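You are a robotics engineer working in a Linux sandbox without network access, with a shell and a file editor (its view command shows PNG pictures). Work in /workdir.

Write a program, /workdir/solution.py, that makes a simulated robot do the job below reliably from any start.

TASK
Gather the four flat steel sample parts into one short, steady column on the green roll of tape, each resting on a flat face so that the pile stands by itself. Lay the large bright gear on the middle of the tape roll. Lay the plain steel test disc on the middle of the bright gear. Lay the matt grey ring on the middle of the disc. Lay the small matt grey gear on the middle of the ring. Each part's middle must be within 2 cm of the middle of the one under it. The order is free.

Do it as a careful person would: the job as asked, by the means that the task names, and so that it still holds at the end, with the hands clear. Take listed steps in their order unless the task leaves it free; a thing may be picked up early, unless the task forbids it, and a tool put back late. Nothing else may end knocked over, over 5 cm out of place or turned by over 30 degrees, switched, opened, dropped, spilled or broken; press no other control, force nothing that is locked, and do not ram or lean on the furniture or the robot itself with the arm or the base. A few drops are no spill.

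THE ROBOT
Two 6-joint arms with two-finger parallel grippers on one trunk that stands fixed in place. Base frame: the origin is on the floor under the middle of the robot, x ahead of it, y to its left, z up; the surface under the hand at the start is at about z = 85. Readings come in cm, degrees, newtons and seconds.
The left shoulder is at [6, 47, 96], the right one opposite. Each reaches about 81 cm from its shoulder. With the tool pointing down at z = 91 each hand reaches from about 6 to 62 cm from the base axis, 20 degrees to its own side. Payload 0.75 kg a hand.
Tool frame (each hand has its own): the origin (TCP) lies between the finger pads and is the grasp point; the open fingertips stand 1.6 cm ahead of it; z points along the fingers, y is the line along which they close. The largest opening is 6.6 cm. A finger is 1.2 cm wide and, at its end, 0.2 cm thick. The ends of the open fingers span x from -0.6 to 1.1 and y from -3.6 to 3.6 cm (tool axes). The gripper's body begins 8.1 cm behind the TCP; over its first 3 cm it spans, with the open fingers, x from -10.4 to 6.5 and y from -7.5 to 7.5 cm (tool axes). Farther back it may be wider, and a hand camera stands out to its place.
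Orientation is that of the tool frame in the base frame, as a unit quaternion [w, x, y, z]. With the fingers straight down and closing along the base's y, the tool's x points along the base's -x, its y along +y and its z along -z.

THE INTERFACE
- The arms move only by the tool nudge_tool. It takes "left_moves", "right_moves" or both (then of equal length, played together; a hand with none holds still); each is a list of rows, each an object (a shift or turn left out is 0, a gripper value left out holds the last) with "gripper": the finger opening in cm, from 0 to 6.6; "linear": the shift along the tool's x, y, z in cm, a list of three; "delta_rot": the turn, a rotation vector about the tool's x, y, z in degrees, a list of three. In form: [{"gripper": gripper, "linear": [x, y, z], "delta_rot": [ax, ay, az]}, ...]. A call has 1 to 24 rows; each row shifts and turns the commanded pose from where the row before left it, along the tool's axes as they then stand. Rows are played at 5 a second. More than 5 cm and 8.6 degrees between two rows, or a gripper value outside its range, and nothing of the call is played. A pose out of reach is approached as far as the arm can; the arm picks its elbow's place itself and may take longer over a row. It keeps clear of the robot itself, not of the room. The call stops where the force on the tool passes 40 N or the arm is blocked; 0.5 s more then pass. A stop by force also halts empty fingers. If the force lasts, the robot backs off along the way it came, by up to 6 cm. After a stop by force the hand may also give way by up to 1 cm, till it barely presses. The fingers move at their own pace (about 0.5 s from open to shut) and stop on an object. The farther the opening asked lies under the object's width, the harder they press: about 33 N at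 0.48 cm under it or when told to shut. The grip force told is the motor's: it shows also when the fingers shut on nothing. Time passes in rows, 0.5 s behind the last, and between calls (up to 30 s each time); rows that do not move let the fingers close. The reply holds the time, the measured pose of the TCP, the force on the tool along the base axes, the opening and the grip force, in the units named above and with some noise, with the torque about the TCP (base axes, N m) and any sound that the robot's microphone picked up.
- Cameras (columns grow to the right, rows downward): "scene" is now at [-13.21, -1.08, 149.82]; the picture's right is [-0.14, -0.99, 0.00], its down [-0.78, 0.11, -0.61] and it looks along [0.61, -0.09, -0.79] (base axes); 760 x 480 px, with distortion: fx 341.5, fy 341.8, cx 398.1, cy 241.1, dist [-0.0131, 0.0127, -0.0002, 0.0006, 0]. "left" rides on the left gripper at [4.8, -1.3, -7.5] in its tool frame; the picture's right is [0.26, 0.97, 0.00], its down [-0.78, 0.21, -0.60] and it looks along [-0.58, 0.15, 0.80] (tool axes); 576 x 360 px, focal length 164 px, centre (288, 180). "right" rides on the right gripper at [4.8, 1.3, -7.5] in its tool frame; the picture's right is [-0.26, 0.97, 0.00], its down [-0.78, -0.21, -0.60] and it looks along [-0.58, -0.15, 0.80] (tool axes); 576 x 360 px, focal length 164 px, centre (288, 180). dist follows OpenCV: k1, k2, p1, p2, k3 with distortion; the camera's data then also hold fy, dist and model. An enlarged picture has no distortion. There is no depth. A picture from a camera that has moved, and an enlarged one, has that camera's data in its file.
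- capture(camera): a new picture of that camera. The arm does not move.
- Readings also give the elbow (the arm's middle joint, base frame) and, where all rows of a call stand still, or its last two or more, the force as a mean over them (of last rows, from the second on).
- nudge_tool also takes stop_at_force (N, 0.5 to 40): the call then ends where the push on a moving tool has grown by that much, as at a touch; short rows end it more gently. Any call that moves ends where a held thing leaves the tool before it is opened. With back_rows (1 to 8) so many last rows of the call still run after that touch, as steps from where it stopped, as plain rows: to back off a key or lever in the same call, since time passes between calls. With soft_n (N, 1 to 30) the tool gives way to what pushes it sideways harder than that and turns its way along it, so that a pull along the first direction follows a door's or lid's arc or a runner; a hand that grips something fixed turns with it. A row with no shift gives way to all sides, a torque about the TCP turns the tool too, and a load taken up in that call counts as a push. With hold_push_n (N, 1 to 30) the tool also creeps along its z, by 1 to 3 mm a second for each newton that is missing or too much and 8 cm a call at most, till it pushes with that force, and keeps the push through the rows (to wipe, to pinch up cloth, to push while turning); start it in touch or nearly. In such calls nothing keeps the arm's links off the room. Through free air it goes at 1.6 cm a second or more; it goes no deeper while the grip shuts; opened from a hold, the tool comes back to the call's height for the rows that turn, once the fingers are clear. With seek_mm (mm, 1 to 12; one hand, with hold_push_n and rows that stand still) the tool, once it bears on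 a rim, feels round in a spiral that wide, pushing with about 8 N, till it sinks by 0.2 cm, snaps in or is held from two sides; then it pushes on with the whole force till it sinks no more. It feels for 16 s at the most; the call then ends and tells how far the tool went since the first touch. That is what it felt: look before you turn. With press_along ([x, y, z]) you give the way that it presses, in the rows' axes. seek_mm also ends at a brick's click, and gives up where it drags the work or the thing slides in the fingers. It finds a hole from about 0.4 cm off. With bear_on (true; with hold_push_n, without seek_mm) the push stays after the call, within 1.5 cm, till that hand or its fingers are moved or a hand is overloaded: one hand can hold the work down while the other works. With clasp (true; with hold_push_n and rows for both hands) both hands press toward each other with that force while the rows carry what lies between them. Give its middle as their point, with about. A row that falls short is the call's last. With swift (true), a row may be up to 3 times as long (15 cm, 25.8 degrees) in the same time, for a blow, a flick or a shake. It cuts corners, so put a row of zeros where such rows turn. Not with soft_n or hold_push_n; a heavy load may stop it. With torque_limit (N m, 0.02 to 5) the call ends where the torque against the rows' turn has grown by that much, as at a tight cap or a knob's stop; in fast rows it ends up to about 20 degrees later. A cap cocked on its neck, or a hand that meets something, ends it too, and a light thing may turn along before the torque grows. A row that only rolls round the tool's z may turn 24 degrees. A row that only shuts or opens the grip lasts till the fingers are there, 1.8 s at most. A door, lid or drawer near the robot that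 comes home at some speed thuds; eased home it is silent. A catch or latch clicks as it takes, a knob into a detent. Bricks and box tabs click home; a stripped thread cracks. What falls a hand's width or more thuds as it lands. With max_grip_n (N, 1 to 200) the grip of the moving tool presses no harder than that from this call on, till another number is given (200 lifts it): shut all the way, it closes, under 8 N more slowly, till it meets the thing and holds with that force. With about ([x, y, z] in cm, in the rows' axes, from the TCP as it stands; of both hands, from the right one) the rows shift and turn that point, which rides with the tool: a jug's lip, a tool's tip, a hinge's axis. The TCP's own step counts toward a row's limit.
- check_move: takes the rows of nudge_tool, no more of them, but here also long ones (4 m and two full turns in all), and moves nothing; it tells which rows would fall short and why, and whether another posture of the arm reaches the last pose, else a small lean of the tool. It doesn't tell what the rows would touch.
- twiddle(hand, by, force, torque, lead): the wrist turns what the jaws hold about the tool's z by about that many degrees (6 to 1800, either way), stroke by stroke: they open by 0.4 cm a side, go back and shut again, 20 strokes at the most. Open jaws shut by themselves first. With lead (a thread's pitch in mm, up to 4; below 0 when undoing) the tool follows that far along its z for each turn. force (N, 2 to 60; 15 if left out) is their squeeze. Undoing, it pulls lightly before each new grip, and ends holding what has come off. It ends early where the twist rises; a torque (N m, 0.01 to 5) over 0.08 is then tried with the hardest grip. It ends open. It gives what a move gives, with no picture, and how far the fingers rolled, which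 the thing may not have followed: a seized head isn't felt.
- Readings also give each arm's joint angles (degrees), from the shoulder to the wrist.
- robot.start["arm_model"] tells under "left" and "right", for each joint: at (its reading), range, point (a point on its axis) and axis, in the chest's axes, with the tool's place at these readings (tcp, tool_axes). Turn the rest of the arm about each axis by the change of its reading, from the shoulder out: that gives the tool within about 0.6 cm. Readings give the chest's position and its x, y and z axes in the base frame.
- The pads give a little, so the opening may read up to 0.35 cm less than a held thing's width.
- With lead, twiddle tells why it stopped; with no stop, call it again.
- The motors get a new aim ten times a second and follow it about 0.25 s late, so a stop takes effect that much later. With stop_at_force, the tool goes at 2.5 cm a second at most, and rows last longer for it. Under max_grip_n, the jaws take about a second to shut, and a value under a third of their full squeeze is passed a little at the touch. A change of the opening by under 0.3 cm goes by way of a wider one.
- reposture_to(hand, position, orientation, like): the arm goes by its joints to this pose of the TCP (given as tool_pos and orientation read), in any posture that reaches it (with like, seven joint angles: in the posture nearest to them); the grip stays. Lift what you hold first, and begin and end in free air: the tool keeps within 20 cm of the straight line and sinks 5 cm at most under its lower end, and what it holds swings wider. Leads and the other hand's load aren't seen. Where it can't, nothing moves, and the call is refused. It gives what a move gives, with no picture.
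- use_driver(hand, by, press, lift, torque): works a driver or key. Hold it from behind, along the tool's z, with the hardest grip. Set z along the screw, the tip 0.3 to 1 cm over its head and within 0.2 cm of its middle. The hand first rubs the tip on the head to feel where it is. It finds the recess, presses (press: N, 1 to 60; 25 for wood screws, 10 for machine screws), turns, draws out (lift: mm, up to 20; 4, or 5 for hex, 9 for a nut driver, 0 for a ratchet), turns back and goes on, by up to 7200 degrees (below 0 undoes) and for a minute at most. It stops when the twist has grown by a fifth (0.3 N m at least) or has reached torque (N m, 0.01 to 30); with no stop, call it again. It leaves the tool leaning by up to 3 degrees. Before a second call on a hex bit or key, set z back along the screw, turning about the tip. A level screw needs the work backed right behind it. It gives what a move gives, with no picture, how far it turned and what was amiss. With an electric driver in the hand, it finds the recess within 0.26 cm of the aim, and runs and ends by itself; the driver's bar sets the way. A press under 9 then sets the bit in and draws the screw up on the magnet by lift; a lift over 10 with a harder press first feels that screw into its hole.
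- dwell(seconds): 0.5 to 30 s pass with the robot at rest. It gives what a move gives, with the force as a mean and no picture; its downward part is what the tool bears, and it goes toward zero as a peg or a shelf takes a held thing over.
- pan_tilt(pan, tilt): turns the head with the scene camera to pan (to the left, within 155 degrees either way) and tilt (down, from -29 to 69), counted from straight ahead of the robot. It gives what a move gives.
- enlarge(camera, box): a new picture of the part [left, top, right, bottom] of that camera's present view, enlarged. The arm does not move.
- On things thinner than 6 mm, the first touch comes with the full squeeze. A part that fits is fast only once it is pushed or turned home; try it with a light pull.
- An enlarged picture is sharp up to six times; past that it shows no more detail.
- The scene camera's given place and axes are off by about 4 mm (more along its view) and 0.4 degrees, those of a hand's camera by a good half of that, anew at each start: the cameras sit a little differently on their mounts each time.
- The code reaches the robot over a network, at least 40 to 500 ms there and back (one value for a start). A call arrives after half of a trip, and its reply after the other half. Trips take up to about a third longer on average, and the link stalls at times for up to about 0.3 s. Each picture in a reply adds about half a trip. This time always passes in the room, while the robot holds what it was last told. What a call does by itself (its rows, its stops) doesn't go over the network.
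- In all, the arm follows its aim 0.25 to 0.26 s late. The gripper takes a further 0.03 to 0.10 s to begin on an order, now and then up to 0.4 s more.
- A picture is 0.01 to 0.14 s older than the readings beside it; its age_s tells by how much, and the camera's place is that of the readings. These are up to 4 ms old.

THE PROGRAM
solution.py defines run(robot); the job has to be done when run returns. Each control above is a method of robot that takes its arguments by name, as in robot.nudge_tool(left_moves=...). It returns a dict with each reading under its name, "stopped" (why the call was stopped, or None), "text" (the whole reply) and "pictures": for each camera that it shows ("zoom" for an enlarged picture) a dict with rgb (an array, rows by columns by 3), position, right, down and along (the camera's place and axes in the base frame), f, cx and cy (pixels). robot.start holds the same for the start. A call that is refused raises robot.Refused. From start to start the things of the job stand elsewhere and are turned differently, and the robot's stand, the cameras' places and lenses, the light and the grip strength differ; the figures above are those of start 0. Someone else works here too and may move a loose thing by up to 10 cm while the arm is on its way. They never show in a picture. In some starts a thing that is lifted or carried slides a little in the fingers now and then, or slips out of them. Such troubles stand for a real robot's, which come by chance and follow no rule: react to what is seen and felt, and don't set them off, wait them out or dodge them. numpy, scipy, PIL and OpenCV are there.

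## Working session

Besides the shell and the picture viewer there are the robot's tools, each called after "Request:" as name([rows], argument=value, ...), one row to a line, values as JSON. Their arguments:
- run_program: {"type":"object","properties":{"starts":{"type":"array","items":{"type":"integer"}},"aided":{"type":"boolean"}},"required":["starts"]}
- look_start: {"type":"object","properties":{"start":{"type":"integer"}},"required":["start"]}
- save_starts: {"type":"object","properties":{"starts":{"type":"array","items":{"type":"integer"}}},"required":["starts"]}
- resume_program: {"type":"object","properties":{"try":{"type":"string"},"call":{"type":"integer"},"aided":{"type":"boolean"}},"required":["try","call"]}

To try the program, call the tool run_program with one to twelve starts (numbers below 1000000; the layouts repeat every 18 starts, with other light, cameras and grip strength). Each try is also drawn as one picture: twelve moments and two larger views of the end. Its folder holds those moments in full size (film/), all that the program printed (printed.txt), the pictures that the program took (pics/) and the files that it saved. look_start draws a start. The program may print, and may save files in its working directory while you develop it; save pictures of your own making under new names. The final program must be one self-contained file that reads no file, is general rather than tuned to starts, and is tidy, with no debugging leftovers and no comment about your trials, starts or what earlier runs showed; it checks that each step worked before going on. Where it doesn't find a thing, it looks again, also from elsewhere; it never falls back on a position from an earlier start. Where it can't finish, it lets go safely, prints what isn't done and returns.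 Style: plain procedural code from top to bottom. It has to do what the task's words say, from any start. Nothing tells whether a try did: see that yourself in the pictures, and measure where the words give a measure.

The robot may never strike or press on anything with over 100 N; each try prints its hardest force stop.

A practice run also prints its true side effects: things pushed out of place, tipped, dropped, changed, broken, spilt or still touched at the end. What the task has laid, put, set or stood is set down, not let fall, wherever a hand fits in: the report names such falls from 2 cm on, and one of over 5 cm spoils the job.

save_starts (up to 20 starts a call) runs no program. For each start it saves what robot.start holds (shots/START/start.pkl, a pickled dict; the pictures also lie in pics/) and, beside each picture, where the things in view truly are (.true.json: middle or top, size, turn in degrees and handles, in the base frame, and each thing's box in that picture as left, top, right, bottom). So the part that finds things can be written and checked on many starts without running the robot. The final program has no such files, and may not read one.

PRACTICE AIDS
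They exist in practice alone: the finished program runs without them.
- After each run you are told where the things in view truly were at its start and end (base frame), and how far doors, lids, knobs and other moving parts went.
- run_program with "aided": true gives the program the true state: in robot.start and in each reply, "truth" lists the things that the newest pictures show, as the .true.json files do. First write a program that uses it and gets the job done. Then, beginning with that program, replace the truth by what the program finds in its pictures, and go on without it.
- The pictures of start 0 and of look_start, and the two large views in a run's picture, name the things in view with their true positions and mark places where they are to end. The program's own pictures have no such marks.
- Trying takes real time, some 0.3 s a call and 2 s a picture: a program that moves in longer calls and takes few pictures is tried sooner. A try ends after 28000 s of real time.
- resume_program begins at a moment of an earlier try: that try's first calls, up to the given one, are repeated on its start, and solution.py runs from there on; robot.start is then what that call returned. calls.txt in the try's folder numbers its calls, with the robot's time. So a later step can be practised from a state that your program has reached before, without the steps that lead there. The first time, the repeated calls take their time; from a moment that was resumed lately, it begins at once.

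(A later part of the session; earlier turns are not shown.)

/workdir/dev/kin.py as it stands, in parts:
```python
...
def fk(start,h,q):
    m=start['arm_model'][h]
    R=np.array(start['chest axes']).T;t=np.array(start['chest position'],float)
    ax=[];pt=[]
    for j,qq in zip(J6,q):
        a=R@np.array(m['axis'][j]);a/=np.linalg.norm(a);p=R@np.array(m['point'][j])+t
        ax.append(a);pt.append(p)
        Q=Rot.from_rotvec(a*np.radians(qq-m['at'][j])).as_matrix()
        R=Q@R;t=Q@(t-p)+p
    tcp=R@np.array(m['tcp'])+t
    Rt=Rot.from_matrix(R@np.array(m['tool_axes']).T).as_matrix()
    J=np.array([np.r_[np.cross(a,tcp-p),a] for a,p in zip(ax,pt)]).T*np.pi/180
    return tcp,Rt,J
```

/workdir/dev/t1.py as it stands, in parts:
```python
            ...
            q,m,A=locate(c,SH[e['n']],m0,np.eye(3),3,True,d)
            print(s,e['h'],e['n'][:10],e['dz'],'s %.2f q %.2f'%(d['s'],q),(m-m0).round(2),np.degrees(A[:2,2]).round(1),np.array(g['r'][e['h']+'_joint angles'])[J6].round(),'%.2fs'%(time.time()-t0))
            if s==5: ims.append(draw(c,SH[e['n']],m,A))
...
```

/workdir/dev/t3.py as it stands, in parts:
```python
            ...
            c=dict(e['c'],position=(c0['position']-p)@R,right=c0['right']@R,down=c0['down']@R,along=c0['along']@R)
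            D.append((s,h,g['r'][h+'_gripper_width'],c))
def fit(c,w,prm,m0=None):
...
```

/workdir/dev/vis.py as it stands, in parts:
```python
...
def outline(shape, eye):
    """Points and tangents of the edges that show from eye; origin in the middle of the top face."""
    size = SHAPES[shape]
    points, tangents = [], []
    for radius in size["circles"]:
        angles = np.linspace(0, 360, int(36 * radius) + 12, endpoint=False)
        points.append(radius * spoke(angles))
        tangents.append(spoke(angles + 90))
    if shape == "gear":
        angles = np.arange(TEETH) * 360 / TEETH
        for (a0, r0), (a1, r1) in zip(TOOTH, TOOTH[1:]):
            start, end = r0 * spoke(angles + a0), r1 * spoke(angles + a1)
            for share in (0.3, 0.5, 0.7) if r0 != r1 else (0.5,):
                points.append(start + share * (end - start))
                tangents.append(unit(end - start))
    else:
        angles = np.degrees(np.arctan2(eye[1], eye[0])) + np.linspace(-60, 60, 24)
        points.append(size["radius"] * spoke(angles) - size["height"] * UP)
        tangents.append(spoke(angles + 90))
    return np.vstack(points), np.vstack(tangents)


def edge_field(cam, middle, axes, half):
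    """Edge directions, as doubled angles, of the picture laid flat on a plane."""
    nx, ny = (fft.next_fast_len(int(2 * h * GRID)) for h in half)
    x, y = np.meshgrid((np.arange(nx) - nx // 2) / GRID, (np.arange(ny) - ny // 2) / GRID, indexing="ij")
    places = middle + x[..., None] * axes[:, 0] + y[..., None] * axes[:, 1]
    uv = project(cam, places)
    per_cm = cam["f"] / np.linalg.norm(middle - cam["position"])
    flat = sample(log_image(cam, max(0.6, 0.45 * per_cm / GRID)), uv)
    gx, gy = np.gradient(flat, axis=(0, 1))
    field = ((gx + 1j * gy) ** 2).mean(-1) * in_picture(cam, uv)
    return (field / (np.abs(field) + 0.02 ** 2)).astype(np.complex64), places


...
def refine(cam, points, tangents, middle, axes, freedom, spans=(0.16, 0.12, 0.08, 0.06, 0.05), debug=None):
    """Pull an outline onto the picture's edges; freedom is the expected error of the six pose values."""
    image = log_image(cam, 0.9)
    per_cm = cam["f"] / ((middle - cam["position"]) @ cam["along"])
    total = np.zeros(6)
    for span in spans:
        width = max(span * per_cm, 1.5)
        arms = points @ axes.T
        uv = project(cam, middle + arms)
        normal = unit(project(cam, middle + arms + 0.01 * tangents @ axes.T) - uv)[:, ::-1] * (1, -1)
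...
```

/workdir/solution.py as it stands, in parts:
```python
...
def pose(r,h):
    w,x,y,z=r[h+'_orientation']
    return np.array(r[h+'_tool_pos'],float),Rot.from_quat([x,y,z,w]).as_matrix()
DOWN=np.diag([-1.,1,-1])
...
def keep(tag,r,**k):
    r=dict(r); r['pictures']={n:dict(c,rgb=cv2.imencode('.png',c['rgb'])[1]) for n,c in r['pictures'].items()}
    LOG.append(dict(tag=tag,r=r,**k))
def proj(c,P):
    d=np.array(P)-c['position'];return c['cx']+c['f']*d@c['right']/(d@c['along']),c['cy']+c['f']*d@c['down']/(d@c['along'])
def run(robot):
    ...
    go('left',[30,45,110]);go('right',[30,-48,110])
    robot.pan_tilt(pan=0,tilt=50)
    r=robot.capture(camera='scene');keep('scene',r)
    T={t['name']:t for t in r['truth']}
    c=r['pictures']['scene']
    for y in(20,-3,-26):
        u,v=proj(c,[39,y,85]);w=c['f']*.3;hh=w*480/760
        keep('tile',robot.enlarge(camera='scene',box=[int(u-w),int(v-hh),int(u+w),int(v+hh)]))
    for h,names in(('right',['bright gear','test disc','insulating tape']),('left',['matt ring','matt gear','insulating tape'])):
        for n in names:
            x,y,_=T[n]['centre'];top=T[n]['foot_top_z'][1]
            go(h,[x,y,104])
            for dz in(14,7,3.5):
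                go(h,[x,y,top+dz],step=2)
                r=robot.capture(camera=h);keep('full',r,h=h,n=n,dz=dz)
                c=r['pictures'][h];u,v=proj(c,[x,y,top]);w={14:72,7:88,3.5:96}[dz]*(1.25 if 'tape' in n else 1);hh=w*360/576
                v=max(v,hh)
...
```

```bash
cd /workdir/dev; cat > main.py <<'EOF'
"""Stack the bright gear, the test disc, the matt ring and the matt gear on the green roll of tape.

Lengths are in cm and angles in degrees. The place of a thing is the middle of its top face.
"""
import itertools

import cv2
import numpy as np
from scipy import fft, ndimage
from scipy.spatial import cKDTree
from scipy.spatial.transform import Rotation

UP = np.array([0.0, 0.0, 1.0])
LEVEL = np.eye(3)
FINGERS_DOWN = np.diag([-1.0, 1.0, -1.0])
BENCH = 85.0

SHAPES = {
    "tape": dict(radius=3.1, height=1.9, circles=(3.1, 2.07, 1.72)),
    "gear": dict(radius=2.05, height=1.0, circles=(0.5,)),
    "ring": dict(radius=2.1, height=1.2, circles=(2.09, 1.51)),
    "disc": dict(radius=2.08, height=0.5, circles=(2.05,)),
}
TEETH = 18
TOOTH = [(-10.0, 1.68), (-6.0, 1.68), (-2.0, 2.05), (2.0, 2.05), (6.0, 1.68), (10.0, 1.68)]
NAMES = ["tape", "bright gear", "test disc", "matt ring", "matt gear"]
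COLUMN = ["tape", "gear", "disc", "ring", "gear"]
TOPS = BENCH + np.cumsum([SHAPES[shape]["height"] for shape in COLUMN])

OPEN = 6.6
TIP = np.array([0.8, 0.0, 1.6])
JOINTS = [0, 1, 3, 4, 5, 6]
FRICTION_LAG = np.array([0.2, 0.85, 0.55, 0.2, 0.3, 0.15])
EASY_STRETCH, FULL_STRETCH = 54.5, 57.8
LEANS = range(28, 43, 2)
GRID = 16


# Geometry

def unit(v):
    return v / np.linalg.norm(v, axis=-1, keepdims=True)


def turn(vector):
    return Rotation.from_rotvec(vector, degrees=True).as_matrix()


def turn_of(matrix):
    return Rotation.from_matrix(matrix).as_rotvec(degrees=True)


def levelling(normal):
    return Rotation.align_vectors([UP], [normal])[0].as_matrix()


def slope_of(axes):
    return np.degrees(np.arccos(np.clip(axes[2, 2], -1, 1)))


def spoke(degrees):
    a = np.radians(degrees)
    return np.stack([np.cos(a), np.sin(a), np.zeros_like(a)], -1)


def bearing(vector):
    return np.degrees(np.arctan2(vector[1], vector[0]))


def apart(a, b):
    return np.linalg.norm((a - b)[..., :2], axis=-1)


def at_height(place, z):
    return np.array([place[0], place[1], z])


def along_sight(eye, place, z):
    return eye + (place - eye) * (z - eye[2]) / (place[2] - eye[2])


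def leaning(heading, lean):
    return turn([0, 0, heading]) @ turn([0, -lean, 0]) @ FINGERS_DOWN


# Fitting outlines to pictures

def project(cam, points):
    d = points - cam["position"]
    scale = cam["f"] / np.maximum(d @ cam["along"], 0.1)
    return np.stack([cam["cx"] + scale * (d @ cam["right"]), cam["cy"] + scale * (d @ cam["down"])], -1)


def moved_camera(cam, position, axes):
    return dict(cam, position=position, right=axes[:, 0], down=axes[:, 1], along=axes[:, 2])


def camera_axes(cam):
    return np.column_stack([cam["right"], cam["down"], cam["along"]])


def sample(image, uv):
    uv = (uv - 0.5).astype(np.float32)
    return cv2.remap(image, uv[..., 0], uv[..., 1], cv2.INTER_LINEAR, borderMode=cv2.BORDER_REPLICATE)


def in_picture(cam, uv, margin=3):
    rows, columns = cam["rgb"].shape[:2]
    return np.all((uv > margin) & (uv < (columns - margin, rows - margin)), axis=-1)


def log_image(cam, blur):
    return np.log(cv2.GaussianBlur(cam["rgb"].astype(np.float32), (0, 0), blur) + 25)


def enlarged(robot, name, cam, points):
    """An enlarged picture of the named camera that takes in the points."""
    size = np.array(cam["rgb"].shape[1::-1])
    uv = project(cam, points)
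    half = size * np.clip((np.ptp(uv, axis=0) / size).max(), 1 / 6, 1) / 2
    middle = np.clip((uv.min(0) + uv.max(0)) / 2, half, size - half)
    box = np.round([middle - half, middle + half]).astype(int).ravel().tolist()
    return robot.enlarge(camera=name, box=box)["pictures"]["zoom"]


def cage(place, radius, below, above):
    rim = place + radius * spoke(np.arange(0, 360, 30))
    return np.vstack([rim - below * UP, rim + above * UP])


def outline(shape, eye):
    """Points and tangents of the edges that show from eye; origin in the middle of the top face."""
    size = SHAPES[shape]
    points, tangents = [], []
    for radius in size["circles"]:
        angles = np.linspace(0, 360, int(36 * radius) + 12, endpoint=False)
        points.append(radius * spoke(angles))
        tangents.append(spoke(angles + 90))
    if shape == "gear":
        angles = np.arange(TEETH) * 360 / TEETH
        for (a0, r0), (a1, r1) in zip(TOOTH, TOOTH[1:]):
            start, end = r0 * spoke(angles + a0), r1 * spoke(angles + a1)
            for share in (0.3, 0.5, 0.7) if r0 != r1 else (0.5,):
                points.append(start + share * (end - start))
                tangents.append(unit(end - start))
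    else:
        angles = bearing(eye) + np.linspace(-60, 60, 24)
        points.append(size["radius"] * spoke(angles) - size["height"] * UP)
        tangents.append(spoke(angles + 90))
    return np.vstack(points), np.vstack(tangents)


def edge_field(cam, middle, axes, half):
    """Edge directions, as doubled angles, of the picture laid flat on a plane."""
    nx, ny = (fft.next_fast_len(int(2 * h * GRID)) for h in half)
    x, y = np.meshgrid((np.arange(nx) - nx // 2) / GRID, (np.arange(ny) - ny // 2) / GRID, indexing="ij")
    places = middle + x[..., None] * axes[:, 0] + y[..., None] * axes[:, 1]
    uv = project(cam, places)
    per_cm = cam["f"] / np.linalg.norm(middle - cam["position"])
    flat = sample(log_image(cam, max(0.6, 0.4 * per_cm / GRID)), uv)
    gx, gy = np.gradient(flat, axis=(0, 1))
    field = ((gx + 1j * gy) ** 2).mean(-1) * in_picture(cam, uv)
    return (field / (np.abs(field) + 0.02 ** 2)).astype(np.complex64), places


def match(spectrum, points, tangents):
    stamp = np.zeros(spectrum.shape, np.complex64)
    cells = np.round(points[:, :2] * GRID).astype(int) % spectrum.shape
    tangents = unit(tangents)
    np.add.at(stamp, (cells[:, 0], cells[:, 1]), -(tangents[:, 0] + 1j * tangents[:, 1]) ** 2)
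    return fft.ifft2(spectrum * np.conj(fft.fft2(stamp))).real / len(points)


def spins(shape):
    return [turn([0, 0, k * 360 / TEETH / 5]) for k in range(5 if shape == "gear" else 1)]


def search(cam, shape, middle, axes, reach, tilts, scales):
    eye = cam["position"]
    half = reach + SHAPES[shape]["radius"] + 2.5
    field, places = edge_field(cam, middle, axes, (half, half))
    spectrum = fft.fft2(field)
    near = np.linalg.norm(places - middle, axis=-1) <= reach
    points, tangents = outline(shape, (eye - middle) @ axes)
    home = (middle - eye) @ axes
    found = []
    for tilt, scale, spin in itertools.product(tilts, scales, spins(shape)):
        lie = axes @ tilt @ spin
        rays = (scale * (middle - eye) + np.stack([points, points + 0.01 * tangents]) @ lie.T) @ axes
        flat = rays * home[2] / rays[..., 2:] - home
        score = match(spectrum, flat[0], flat[1] - flat[0]) * near
        best = np.unravel_index(score.argmax(), score.shape)
        found.append((score[best], eye + scale * (places[best] - eye), lie))
    return sorted(found, key=lambda item: -item[0])


def nearest_edges(image, uv, normals, width):
    offsets = np.arange(-int(4 * width), int(4 * width) + 1) / 2
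    profile = sample(image, uv[:, None] + offsets[None, :, None] * normals[:, None])
    slope = np.sqrt((np.gradient(profile, 0.5, axis=1) ** 2).mean(-1))
    left, mid, right = slope[:, :-2], slope[:, 1:-1], slope[:, 2:]
    merit = np.sqrt(mid) * (mid >= left) * (mid > right) * np.exp(-0.5 * (offsets[1:-1] / width) ** 2)
    best = np.arange(len(uv)), merit.argmax(1)
    left, mid, right = left[best], mid[best], right[best]
    miss = offsets[best[1] + 1] + 0.25 * (left - right) / np.minimum(left - 2 * mid + right, -1e-6)
    return miss, mid ** 2 / (mid ** 2 + 0.012 ** 2) * (merit[best] > 0)


def refine(cam, points, tangents, middle, axes, freedom):
    """Pull an outline onto the picture's edges; freedom is the expected error of the six pose values."""
    image = log_image(cam, 0.9)
    per_cm = cam["f"] / np.linalg.norm(middle + axes @ points.mean(0) - cam["position"])
    prior = np.diag(4 / np.square(freedom))
    total = np.zeros(6)
    for span in (0.16, 0.12, 0.08, 0.06, 0.05):
        width = np.clip(span * per_cm, 1.5, 20)
        offsets = points @ axes.T
        uv = project(cam, middle + offsets)
        normals = unit(project(cam, middle + offsets + 0.01 * tangents @ axes.T) - uv)[:, ::-1] * (1, -1)
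        miss, trust = nearest_edges(image, uv, normals, width)
        shift = np.stack([((project(cam, middle + offsets + 0.01 * e) - uv) * normals).sum(1) / 0.01 for e in LEVEL], 1)
        jacobian = np.hstack([shift, np.radians(np.cross(offsets, shift))])
        step = np.zeros(6)
        for _ in range(6):
            weight = trust * in_picture(cam, uv) / (1 + (2 * (miss - jacobian @ step) / width) ** 2) ** 2
            step = np.linalg.solve(jacobian.T * weight @ jacobian + prior, jacobian.T @ (weight * miss) - prior @ total)
        total += step
        middle, axes = middle + step[:3], turn(step[3:]) @ axes
    return dict(quality=weight.mean(), place=middle, axes=axes)


def locate(cam, shape, middle, reach, axes=LEVEL, loose=True):
    """The best fit of a shape near middle; unless loose, its height and slope are taken as given."""
    angles, scales = ((-4, 0, 4), (0.94, 1, 1.06)) if loose else ((0,), (1,))
    tilts = [turn([a, b, 0]) for a in angles for b in angles]
    freedom = (2, 2, 2, 8, 8, 8) if loose else (2, 2, 0.001, 0.01, 0.01, 8)
    fits = []
    for score, place, lie in search(cam, shape, middle, axes, reach, tilts, scales)[:5]:
        points, tangents = outline(shape, (cam["position"] - place) @ lie)
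        fits.append(dict(refine(cam, points, tangents, place, lie, freedom), score=score, shape=shape))
    return max(fits, key=lambda fit: fit["quality"])


# Looking over the bench

def colour_at(cam, points):
    return np.median(sample(cam["rgb"], project(cam, points)[None])[0], axis=0)


def is_green(cam, place):
    red, green, blue = colour_at(cam, place + 2.7 * spoke(bearing(cam["position"] - place) + np.arange(-90, 91, 10)))
    return green > 1.2 * max(red, blue)


def scan(cam, middle, half):
    """Everything in a picture that looks like one of the shapes lying on the bench."""
    found = []
    for shape, least in (("tape", 0.35), ("gear", 0.45), ("ring", 0.68), ("disc", 0.65)):
        field, places = edge_field(cam, at_height(middle, BENCH + SHAPES[shape]["height"]), LEVEL, half)
        spectrum = fft.fft2(field)
        points, tangents = outline(shape, UP)
        top = points[:, 2] == 0
        score = np.max([match(spectrum, points[top] @ spin.T, tangents[top] @ spin.T) for spin in spins(shape)], 0)
        peaks = (score == ndimage.maximum_filter(score, GRID)) & (score > least)
        for place, value in zip(places[peaks], score[peaks]):
            whole = in_picture(cam, project(cam, cage(place, 3.2, 2, 0))).all()
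            if whole and (shape != "tape" or is_green(cam, place)):
                found.append(dict(locate(cam, shape, place, 0.3, loose=False), score=value, cam=cam))
    return found


def clutter_in(cam, middle, half):
    """Places on the bench where the picture shows the edge of something."""
    field, places = edge_field(cam, at_height(middle, BENCH), LEVEL, half)
    busy = ndimage.uniform_filter((np.abs(field) > 0.8).astype(float), GRID // 2) > 0.15
    return places[::GRID // 2, ::GRID // 2][busy[::GRID // 2, ::GRID // 2]]


def flank_brightness(gear):
    cam, place = gear["cam"], gear["place"]
    rim = place + 1.95 * spoke(bearing(cam["position"] - place) + np.arange(-50, 51, 1))
    return colour_at(cam, np.vstack([rim - depth * UP for depth in (0.3, 0.5, 0.7)])).mean()


def survey(robot, scene):
    found, clutter = [], []
    for y in (24, -3, -30):
        middle = np.array([42, y, BENCH])
        cam = enlarged(robot, "scene", scene, cage(middle, 21, 0, 0))
        found += scan(cam, middle, (24, 30))
        clutter.append(clutter_in(cam, middle, (24, 18)))
    tapes = [thing for thing in found if thing["shape"] == "tape"]
    parts = []
    for shape in ("gear", "ring", "disc"):
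        for thing in sorted(found, key=lambda item: -item["score"]):
            if thing["shape"] == shape and all(apart(thing["place"], other["place"]) > 2.5 for other in parts):
                parts.append(thing)
    return max(tapes, key=lambda item: item["quality"], default=None), parts, np.vstack(clutter)


def look_at_bench(robot, scene, laid):
    """What stands where: the tape, how many parts are on it, the top one, and the loose parts."""
    tape, parts, clutter = survey(robot, scene)
    if tape is None:
        return None
    cam = enlarged(robot, "scene", scene, cage(tape["place"], 6, 2, 4))
    tape = locate(cam, "tape", tape["place"], 1, loose=False)
    level, top = 0, tape
    for candidate in range(laid, 0, -1):
        for part in parts:
            place = along_sight(cam["position"], part["place"], TOPS[candidate])
            if not level and part["shape"] == COLUMN[candidate] and apart(place, tape["place"]) < 2.5 and tape["score"] < 0.8:
                level, top = candidate, dict(part, place=place)
    seen = along_sight(cam["position"], top["place"], BENCH + 1)
    loose = [part for part in parts if apart(part["place"], seen) > 2.5 and apart(part["place"], tape["place"]) > 4]
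    return dict(tape=tape["place"], level=level, top=top, loose=loose, clutter=clutter)


def choose_part(bench, level):
    fitting = sorted((part for part in bench["loose"] if part["shape"] == COLUMN[level]), key=lambda part: -part["score"])
    if level == 1:
        return max(fitting[:2], key=flank_brightness) if len(fitting) > 1 else None
    return fitting[0] if fitting else None


# Moving the arms

def tool_pose(reply, hand):
    w, x, y, z = reply[hand + "_orientation"]
    return np.array(reply[hand + "_tool_pos"], float), Rotation.from_quat([x, y, z, w]).as_matrix()


def forward(arm, joints):
    """The TCP's place and axes at these joint angles, and their change per degree."""
    model = arm["model"]
    origin, axes = arm["chest"]
    lines = []
    for index, angle in zip(JOINTS, joints):
        axis, point = unit(axes @ model["axis"][index]), origin + axes @ model["point"][index]
        lines.append((axis, point))
        swing = turn(axis * (angle - model["at"][index]))
        origin, axes = point + swing @ (origin - point), swing @ axes
    tcp = origin + axes @ model["tcp"]
    jacobian = np.array([np.r_[np.radians(np.cross(axis, tcp - point)), axis] for axis, point in lines]).T
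    return tcp, turn(turn_of(axes @ np.transpose(model["tool_axes"]))), jacobian


def inverse(arm, tcp, axes, joints):
    for _ in range(5):
        place, lie, jacobian = forward(arm, joints)
        error = np.r_[tcp - place, turn_of(axes @ lie.T)]
        joints = joints + np.linalg.solve(jacobian.T @ jacobian + 1e-4 * np.eye(6), jacobian.T @ error)
    return joints


def note_pose(arm, tcp, axes):
    arm["joints"] = inverse(arm, tcp, axes, arm["joints"])
    arm["tip"], arm["axes"] = tcp + axes @ TIP, arm["skew"] @ axes


def note_reply(arm, reply):
    arm["joints"] = np.array(reply[arm["hand"] + "_joint angles"])[JOINTS]
    arm["opening"] = reply[arm["hand"] + "_gripper_width"]
    note_pose(arm, *tool_pose(reply, arm["hand"]))


def new_arm(start, hand):
    tcp, axes = tool_pose(start, hand)
    cam, model = start["pictures"][hand], start["arm_model"][hand]
    chest = np.array(start["chest position"]), np.transpose(start["chest axes"])
    arm = dict(hand=hand, model=model, chest=chest, shoulder=chest[0] + chest[1] @ model["point"][1],
               aim=(tcp, FINGERS_DOWN), lag_up=FRICTION_LAG.copy(), lag_down=-FRICTION_LAG, skew=LEVEL, camera=cam,
               mount=((cam["position"] - tcp) @ axes, axes.T @ camera_axes(cam)), mount_error=np.zeros(3))
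    note_reply(arm, start)
    return arm


def play(robot, arm, rows):
    """Play rows; False if they were cut short."""
    for first in range(0, len(rows), 24):
        reply = robot.nudge_tool(**{arm["hand"] + "_moves": rows[first:first + 24]})
        note_reply(arm, reply)
        if reply["stopped"] or "out of reach" in reply["text"]:
            arm["aim"] = tool_pose(reply, arm["hand"])
            return False
    return True


def rows_to(arm, joints):
    (start, lie), (tcp, axes) = arm["aim"], forward(arm, joints)[:2]
    swing = turn_of(lie.T @ axes)
    count = 1 + int(max(np.linalg.norm(tcp - start) / 4.8, np.linalg.norm(swing) / 8.3))
    arm["aim"] = tcp, axes
    return [dict(linear=((tcp - start) / count @ lie @ turn(swing * k / count)).tolist(),
                 delta_rot=(swing / count).tolist()) for k in range(count)]


def move(robot, arm, poses, pace=2.5):
    """Take the fingertips through the poses, leading each joint by what its friction holds it back."""
    path, tip, axes = [arm["joints"]], arm["tip"], arm["axes"]
    for goal, lie in poses:
        swing = turn_of(lie @ axes.T)
        count = 1 + int(max(np.linalg.norm(goal - tip) / pace, np.linalg.norm(swing) / 6))
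        for share in np.arange(1, count + 1) / count:
            read = arm["skew"].T @ turn(share * swing) @ axes
            path.append(inverse(arm, tip + share * (goal - tip) - read @ TIP, read, path[-1]))
        tip, axes = goal, lie
    rest = (arm["lag_up"] + arm["lag_down"]) / 2
    rows, run, lead = [], np.zeros(6), rest
    for before, after in zip(path, path[1:]):
        run = np.where(run * (after - before) < 0, 0, run) + after - before
        lead = np.where(run > 0.04, arm["lag_up"], np.where(run < -0.04, arm["lag_down"], lead))
        rows += (rows_to(arm, before + lead) if not rows else []) + rows_to(arm, after + lead)
    if not play(robot, arm, rows + [{}] * 3 + rows_to(arm, path[-1] + rest)):
        return False
    short = np.clip(path[-1] - arm["joints"], -0.8, 0.8)
    arm["lag_up"] = arm["lag_up"] + 0.8 * short * (run > 0.04)
    arm["lag_down"] = arm["lag_down"] + 0.8 * short * (run < -0.04)
    arm["debug"] = run, short
    return True


def set_fingers(robot, arm, opening):
    play(robot, arm, [dict(gripper=opening), {}, {}])


def is_holding(arm):
    return 3.0 < arm["opening"] < 4.5


def park(robot, arm):
    spot = np.array([40, 0.94 * arm["shoulder"][1], BENCH + 14])
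    raised = at_height(arm["tip"], max(arm["tip"][2], TOPS[-1] + 2.5))
    move(robot, arm, [(raised, arm["axes"]), (spot, leaning(0, LEANS[0]))], pace=3.5)


# The hand cameras

def hand_picture(robot, arm, points):
    offset, lie = arm["mount"]
    seat = offset - arm["mount_error"] - TIP
    cam = moved_camera(arm["camera"], arm["tip"] + arm["axes"] @ seat, arm["axes"] @ lie)
    cam = enlarged(robot, arm["hand"], cam, points)
    axes = camera_axes(cam) @ lie.T
    note_pose(arm, cam["position"] - axes @ offset, axes)
    return moved_camera(cam, arm["tip"] + arm["axes"] @ seat, arm["axes"] @ lie)


def finger_outline(opening):
    """Points and tangents of the fingertips' edges, in tool axes from TIP."""
    edges = np.array([[(-0.97, 0, 0), (0, 0, 0)], [(-0.97, 0, 0), (-1.67, 0.19, -2)],
                      [(0.075, 0.42, -0.4), (0.34, 1.09, -1.8)]]) + (0, opening / 2, 0)
    edges = np.vstack([edges, edges * (1, -1, 1)])
    shares = np.linspace(0.1, 0.9, 12)
    points = np.vstack([edges[:, 0] + share * (edges[:, 1] - edges[:, 0]) for share in shares])
    return points, np.tile(unit(edges[:, 1] - edges[:, 0]), (len(shares), 1))


def calibrate(robot, arm):
    """Find how the camera sits on its mount from where it sees the fingertips."""
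    points, tangents = finger_outline(arm["opening"])
    cam = hand_picture(robot, arm, arm["tip"] + 1.15 * points @ arm["axes"].T)
    guesses = [arm["tip"] + arm["axes"] @ shift for shift in itertools.product((-0.3, 0, 0.3), repeat=3)]
    fits = [refine(cam, points, tangents, guess, arm["axes"], (1, 1, 1, 0.01, 0.01, 0.01)) for guess in guesses]
    best = max(fits, key=lambda fit: fit["quality"])
    if best["quality"] > 0.6:
        arm["mount_error"] = arm["mount_error"] + (best["place"] - arm["tip"]) @ arm["axes"]
    return best["quality"] > 0.6


def sight(arm, cam, shape, place, reach):
    """The place of a level thing as the hand camera sees it; its apparent slope corrects the hand's."""
    fit = locate(cam, shape, place, reach)
    if fit["quality"] < (0.25 if shape == "tape" else 0.4) or slope_of(fit["axes"]) > 12:
        return None
    fix = levelling(fit["axes"][:, 2])
    arm["skew"], arm["axes"] = fix @ arm["skew"], fix @ arm["axes"]
    return arm["tip"] + fix @ (fit["place"] - arm["tip"])


# Planning a grasp

def stretch(arm, tip, axes):
    """How far the wrist is from the shoulder."""
    length = np.linalg.norm(np.subtract(arm["model"]["tcp"], arm["model"]["point"][5]))
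    return np.linalg.norm(tip - axes @ (TIP + length * UP) - arm["shoulder"])


def hand_points():
    """Points on the open fingers, the camera and the gripper's body, in tool axes from TIP."""
    points = []
    for side in (-1, 1):
        for back in np.arange(0, 10, 0.75):
            for x in (min(0.2 * back, 2), -0.5, max(-1 - 0.35 * back, -3.5)):
                points += [(x, side * y, -back) for y in (OPEN / 2, min(OPEN / 2 + 0.25 + 0.5 * back, 7.5))]
        points += [(x, side * y, z) for x in (2.5, 4, 5.7) for y in (0, 1.5, 3) for z in (-8.3, -9.7, -12)]
    return np.array(points)


def clearance(bench, part, axes):
    place = part["place"]
    points = place - SHAPES[part["shape"]]["height"] * UP + hand_points() @ axes.T
    others = bench["clutter"][apart(bench["clutter"], place + 0.4 * unit(at_height(place - part["cam"]["position"], 0))) > 3.1]
    gaps = [np.hypot(cKDTree(others[:, :2]).query(points[:, :2])[0], np.maximum(points[:, 2] - BENCH - 2, 0))]
    for radius, top in ((3.1, TOPS[0]), (2.4, TOPS[bench["level"]])):
        gaps.append(np.maximum(apart(points, bench["tape"]) - radius, points[:, 2] - top) - 0.3)
    return np.min(gaps)


def plan_grasp(arms, bench, part, goal):
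    """The arm, heading and lean that reach both the part and the goal with most room for the fingers."""
    plans = []
    for arm, lean, swing in itertools.product(arms, LEANS, range(-60, 61, 10)):
        heading = bearing(part["place"] - arm["shoulder"]) + swing
        longest = max(stretch(arm, part["place"] + 5 * UP, leaning(heading, lean)),
                      stretch(arm, goal + 3 * UP, leaning(bearing(goal - arm["shoulder"]), lean)))
        if longest < FULL_STRETCH:
            room = min(clearance(bench, part, leaning(heading, lean)), 1.2)
            cost = 0.3 * max(longest - EASY_STRETCH, 0) + 0.01 * longest + 0.04 * lean + 0.008 * abs(swing) - 1.5 * room
            plans.append((cost, arm, leaning(heading, lean)))
    return min(plans, key=lambda plan: plan[0])[1:] if plans else None


# Picking and laying

def pick(robot, arm, part, axes):
    """Grasp a part and lift it; returns its place and axes in the hand, or None."""
    shape, place = part["shape"], part["place"]
    height = SHAPES[shape]["height"]
    depth = min(height, 0.75)
    hover = place + 5 * UP
    if not move(robot, arm, [(at_height(hover, max(hover[2], TOPS[-2] + 2)), axes)], pace=3.5):
        return None
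    for above, reach in ((2.0, 3.0), (0.5, 1.5), (-depth, 1.0)):
        cam = hand_picture(robot, arm, cage(place, 2.3 + reach, height, 0))
        place = sight(arm, cam, shape, place, reach)
        if place is None or not move(robot, arm, [(place + above * UP, axes)], pace=1):
            return None
    for _ in range(3):
        cam = hand_picture(robot, arm, cage(place, 3.3, height, 0))
        place = sight(arm, cam, shape, place, 1.0)
        if place is None:
            return None
        miss = place - depth * UP - arm["tip"]
        if abs(miss[2]) < 0.12 and apart(place, arm["tip"]) < 0.22:
            break
        move(robot, arm, [(place - depth * UP, axes)], pace=0.5)
    set_fingers(robot, arm, 0)
    hold = (place - arm["tip"]) @ arm["axes"] * (1, 0, 1), arm["axes"].T
    return hold if is_holding(arm) else None


def lay(robot, arm, shape, hold, bench):
    height = SHAPES[shape]["height"]
    tape = bench["tape"]
    seat = at_height((bench["top"]["place"] - tape) / 2, TOPS[bench["level"]] - TOPS[0] + height)
    swing = turn([0, 0, bearing(tape - arm["shoulder"]) - bearing(arm["axes"][:, 2])])
    axes = swing @ arm["axes"]
    over = tape + seat + 2.5 * UP - axes @ hold[0]
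    move(robot, arm, [(at_height(arm["tip"], over[2]), arm["axes"]), (over, axes)], pace=1.8)
    reach = 3.0
    for above in (1.2, 0.5, -0.1, None):
        if not is_holding(arm):
            return False
        held = arm["tip"] + arm["axes"] @ hold[0]
        cam = hand_picture(robot, arm, np.vstack([cage(tape, 3.1 + reach / 2, 1.9, 0), cage(held, 2.6, height, 0.3)]))
        fit = locate(cam, shape, held, 1.0, arm["axes"] @ hold[1])
        if fit["quality"] > 0.4:
            hold = (fit["place"] - arm["tip"]) @ arm["axes"], arm["axes"].T @ fit["axes"]
        tape = sight(arm, cam, "tape", tape, reach)
        if tape is None:
            return False
        reach = 1.2
        if above is not None:
            axes = levelling(axes @ hold[1][:, 2]) @ axes
            move(robot, arm, [(tape + seat + above * UP - axes @ hold[0], axes)], pace=0.5)
    set_fingers(robot, arm, OPEN)
    return True


def run(robot):
    arms = [new_arm(robot.start, hand) for hand in ("left", "right")]
    for arm in arms:
        park(robot, arm)
        calibrate(robot, arm)
    robot.pan_tilt(pan=0, tilt=50)
    scene = robot.capture(camera="scene")["pictures"]["scene"]
    laid = 0
    for _ in range(7):
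        bench = look_at_bench(robot, scene, laid)
        if bench is None:
            continue
        laid = bench["level"]
        if laid == 4:
            print("done")
            return
        part = choose_part(bench, laid + 1)
        plan = part and plan_grasp(arms, bench, part, bench["top"]["place"])
        if not plan:
            break
        arm, axes = plan
        hold = pick(robot, arm, part, axes)
        if hold:
            lay(robot, arm, part["shape"], hold, bench)
            laid += 1
        if is_holding(arm):
            break
        set_fingers(robot, arm, OPEN)
        park(robot, arm)
    print("Not done:", NAMES[laid + 1:])
EOF
cat > hook.py <<'EOF'


# ---- development logging ----
import pickle as _pk
np.set_printoptions(linewidth=220, suppress=True, precision=2)
_LOG = []
_TRUTH = {}
_N = [0]
_VERBOSE = __VERBOSE__
def _enc(c):
    return dict(c, rgb=cv2.imencode('.png', c['rgb'])[1])
class _Spy:
    def __init__(s, r):
        s.r = r; s.start = r.start; s.Refused = r.Refused
    def __getattr__(s, n):
        def call(**k):
            out = getattr(s.r, n)(**k); _N[0] += 1
            for t in out.get('truth') or []:
                if 'foot_top_z' in t: _TRUTH[t['name']] = t
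            for c in out['pictures'].values(): c['call'] = _N[0]
            if n == 'nudge_tool':
                h = 'left' if 'left_moves' in k else 'right'
                extra = [l for l in out['text'].split('\n') if not l.startswith(('left_', 'right_', 'time', 'chest', 'head', 'left joints', 'right joints'))]
                if extra or any('gripper' in r for r in k[h + '_moves']):
                    print(f'  #{_N[0]} t={out["time"]} {h} w={out[h+"_gripper_width"]} g={out[h+"_grasp_force"]} F={out[h+"_wrist_force"]}', extra)
            return out
        return call
def _tr():
    return ' '.join(f"{n.split()[0][0]}{n.split()[1][0]}{_TRUTH[n]['centre']}/{_TRUTH[n]['tilt']}" for n in ('insulating tape', 'bright gear', 'test disc', 'matt ring', 'matt gear') if n in _TRUTH)
def _wrap(name, after):
    if name not in globals(): return
    f = globals()[name]
    def g(*a, **k):
        out = f(*a, **k); after(out, *a, **k); return out
    globals()[name] = g
_PICS = {}
def _locate(fit, cam, shape, middle, reach, axes=LEVEL, loose=True, **k):
    if cam['call'] not in _PICS: _PICS[cam['call']] = _enc(cam)['rgb']
    _LOG.append(dict(tag='locate', cam={a: b for a, b in cam.items() if a != 'rgb'}, shape=shape, middle=middle, reach=reach, axes=axes, loose=loose, k=k, fit=dict(fit), truth=dict(_TRUTH)))
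    if loose: print(f"  #{cam['call']} fit {shape} s={fit['score']:.2f} q={fit['quality']:.2f} at {fit['place']} d={fit['place']-middle} tilt={np.degrees(fit['axes'][:2,2])}", _tr() if _VERBOSE and shape == 'tape' else '')
_wrap('locate', _locate)
def _move(ok, robot, arm, poses, *a, **k):
    print(f"  #{_N[0]} move {arm['hand']} {ok} to {poses[-1][0]} err {arm['tip']-poses[-1][0]} rot {turn_of(arm['axes'] @ poses[-1][1].T).round(1)} elbow {arm['joints'][2]:.0f}")
    if _VERBOSE and 'debug' in arm: print('        run', arm['debug'][0].round(1), 'short', arm['debug'][1], 'up', arm['lag_up'], 'down', arm['lag_down'])
    _LOG.append(dict(tag='move', hand=arm['hand'], ok=ok, joints=arm['joints'], up=arm.get('lag_up'), down=arm.get('lag_down'), debug=arm.get('debug'), err=arm['tip']-poses[-1][0], goal=poses[-1][0], k=k))
_wrap('move', _move)
_wrap('calibrate', lambda ok, robot, arm: print('calibrate', arm['hand'], ok, arm['mount_error']))
def _bench(b, *a, **k):
    if b is None: return print('BENCH none')
    print(f"BENCH #{_N[0]} tape {b['tape']} level {b['level']} top {b['top']['place']-b['tape']}", [(p['shape'], p['place'].round(1).tolist(), round(float(p['score']), 2)) + ((round(float(flank_brightness(p)),2),) if p['shape'] == 'gear' else ()) for p in b['loose']], _tr())
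    _LOG.append(dict(tag='bench', clutter=b['clutter'], level=b['level'], call=_N[0], truth=dict(_TRUTH)))
_wrap('look_at_bench', _bench)
_wrap('plan_grasp', lambda p, arms, bench, part, goal: print('PLAN', part['shape'], p and (p[0]['hand'], 'heading', round(bearing(p[1][:, 2])), 'radial', round(bearing(part['place'] - p[0]['shoulder'])), 'lean', round(180 - slope_of(p[1])), 'room', round(float(clearance(bench, part, p[1])), 2))))
_wrap('pick', lambda h, *a: print('PICK', h and h[0]))
_wrap('lay', lambda h, *a: print('LAY', h))
_run = run
def run(robot):
    try:
        _run(_Spy(robot))
    finally:
        _pk.dump((_LOG, _PICS), open('log.pkl', 'wb'))
EOF
cat > build.sh <<'EOF'
#!/bin/bash
cd /workdir/dev
if [ "$1" = clean ]; then cp main.py ../solution.py; else (cat main.py; sed "s/__VERBOSE__/${1:-0}/" hook.py; [ -n "$2" ] && cat $2) > ../solution.py; fi
python3 -c "import ast;ast.parse(open('/workdir/solution.py').read())"
EOF
chmod +x build.sh; ./build.sh 1
```

```text
(no output)
```

Request:
run_program(starts=[3], aided=true)

```text
start 3: the program ran to its end; ended at 148 s after 103 calls; force stops 0; side effects: none; picture: runs/004_start3/film.png
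truly, at the start (base frame, cm): bright gear middle [39.9, -22.2, 85.5], turned 10.0 degrees; insulating tape middle [50.0, -1.0, 85.9], turned -90.0 degrees; test disc middle [44.5, -15.2, 85.2], turned 52.0 degrees; matt ring middle [36.4, 19.2, 85.6], turned 146.0 degrees; matt gear middle [42.1, 4.5, 85.5], turned 83.0 degrees; finished parts tray middle [61.3, 16.0, 86.1], turned -90.0 degrees; nut middle [60.0, -11.0, 85.4], turned -90.0 degrees; test disc tray middle [63.5, -36.0, 85.9], turned -90.0 degrees
truly, at the end (base frame, cm): bright gear middle [50.1, -1.0, 87.4], turned 25.0 degrees; insulating tape middle [50.0, -1.0, 85.9], turned -90.0 degrees; test disc middle [50.1, -1.0, 88.1], turned 59.0 degrees; matt ring middle [50.2, -0.7, 89.0], turned 121.0 degrees; matt gear middle [42.1, 4.5, 85.5], turned 83.0 degrees; raw parts tray middle [61.5, 45.0, 86.1], turned -90.0 degrees; test disc tray middle [63.5, -36.0, 85.9], turned -90.0 degrees; reject tray middle [63.0, -60.0, 86.5], turned -90.0 degrees; nail brush middle [60.0, 67.0, 86.7], turned -10.0 degrees; finished parts tray middle [61.3, 16.0, 86.1], turned -90.0 degrees; rubber stamp middle [63.0, -75.0, 88.9], turned -82.0 degrees; nut middle [60.0, -11.0, 85.4], turned -90.0 degrees; zero count button middle [83.3, -43.5, 92.5], slid to -0.0 (shut 0.0, open 0.4); cell lamp switch middle [83.2, -50.5, 92.7], turned to 90.0 degrees (shut 0.0, open 90.0); stop button middle [83.3, -36.5, 92.5], slid to -0.0 (shut 0.0, open 0.4)
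truly, parts that move: zero count button slides from 0 (shut) to 4 (open) mm: -0 at the start, -0 to -0 on the way, -0 at the end; cell lamp switch turns from 0 (shut) to 90 (open) degrees: 90 at the start, 90 to 90 on the way, 90 at the end; start button slides from 0 (shut) to 4 (open) mm: -0 at the start, -0 to -0 on the way, -0 at the end; stop button slides from 0 (shut) to 4 (open) mm: -0 at the start, -0 to -0 on the way, -0 at the end; main switch turns from 0 (shut) to 90 (open) degrees: 90 at the start, 90 to 90 on the way, 90 at the end
8 -1.07] it[50.0, -1.0, 85.9]/0 bg[50.1, -1.0, 87.4]/0 td[50.1, -1.1, 88.1]/0 mr[50.3, -0.1, 90.4]/1 mg[42.1, 4.5, 85.5]/0
  #91 move left True to [49.73 -0.9  90.02] err [ 0.1   0.24 -0.52] rot [ 1.4 -0.2  0.5] elbow 63
        run [ 0.4  1.  -1.8  1.6  1.1 -1. ] short [-0.21 -0.6   0.45  0.8  -0.73 -0.8 ] up [ 0.01  0.1   0.63  1.02 -1.09  4.63] down [-0.17 -0.93  0.34 -4.68 -1.38 -1.3 ]
  #92 fit ring s=0.55 q=0.54 at [49.96 -0.84 90.37] d=[-0.1   0.06  0.09] tilt=[ 0.53 -2.33] 
  #92 fit tape s=0.40 q=0.37 at [49.91 -1.12 86.88] d=[-0.02  0.04 -0.02] tilt=[-0.27  0.01] it[50.0, -1.0, 85.9]/0 bg[50.1, -1.0, 87.4]/0 td[50.1, -1.1, 88.1]/0 mr[50.0, -0.6, 89.8]/2 mg[42.1, 4.5, 85.5]/0
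  #93 move left True to [49.75 -0.92 89.24] err [ 0.22  0.04 -0.56] rot [ 0.4 -0.2  1. ] elbow 66
        run [-0.2 -0.7  2.9  2.  -4.4 -1.5] short [-0.16 -0.73  0.32  0.8   0.21 -0.8 ] up [ 0.01  0.1   0.89  1.66 -1.09  4.63] down [-0.3  -1.52  0.34 -4.68 -1.21 -1.94]
  #94 fit ring s=0.68 q=0.50 at [50.03 -1.02 89.55] d=[-0.11  0.02  0.04] tilt=[-1.04  0.14] 
  #94 fit tape s=0.40 q=0.40 at [49.86 -1.12 86.89] d=[-0.04  0.    0.01] tilt=[0.16 0.06] it[50.0, -1.0, 85.9]/0 bg[50.1, -1.0, 87.4]/0 td[50.1, -1.1, 88.1]/0 mr[50.1, -0.9, 89.0]/1 mg[42.1, 4.5, 85.5]/0
  #95 move left True to [49.74 -0.94 88.66] err [0.29 0.25 0.03] rot [ 0.4 -0.3  0.5] elbow 65
        run [-0.3  0.4 -0.9  2.2  1.4 -2.3] short [ 0.14 -0.06  0.21  0.8  -0.23 -0.79] up [ 0.01  0.05  0.89  2.3  -1.28  4.63] down [-0.19 -1.52  0.5  -4.68 -1.21 -2.57]
  #96 fit ring s=0.56 q=0.50 at [50.16 -0.84 89.55] d=[-0.01 -0.01  0.04] tilt=[-0.45 -0.  ] 
  #96 fit tape s=0.40 q=0.37 at [49.91 -1.11 86.9 ] d=[0.04 0.   0.01] tilt=[-0.02 -0.02] it[50.0, -1.0, 85.9]/0 bg[50.1, -1.0, 87.4]/0 td[50.1, -1.0, 88.1]/0 mr[50.2, -0.7, 89.0]/1 mg[42.1, 4.5, 85.5]/0
  #97 t=138.5 left w=6.57 g=0.0 F=[0.0, 1.1, -1.2] []
LAY True
  #98 t=139.8 left w=6.57 g=0.0 F=[-0.6, 0.7, -0.8] []
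  #99 move left True to [40.  44.2 99. ] err [-0.03  0.36  0.51] rot [ 0.3 -0.7  0.4] elbow 123
        run [-41.6 -59.2  62.8   4.8  10.9  -9.5] short [ 0.37  0.78  0.11  0.47 -0.19 -0.13] up [ 0.01  0.05  0.98  2.67 -1.44  4.63] down [ 0.11 -0.89  0.5  -4.68 -1.21 -2.68]
BENCH #103 tape [50.04 -0.68 86.9 ] level 0 top [0. 0. 0.] [('gear', [42.1, 4.8, 86.0], 0.73, 62.0)] it[50.0, -1.0, 85.9]/0 bg[50.1, -1.0, 87.4]/0 td[50.1, -1.0, 88.1]/0 mr[50.2, -0.7, 89.0]/0 mg[42.1, 4.5, 85.5]/0
Not done: ['bright gear', 'test disc', 'matt ring', 'matt gear']
```

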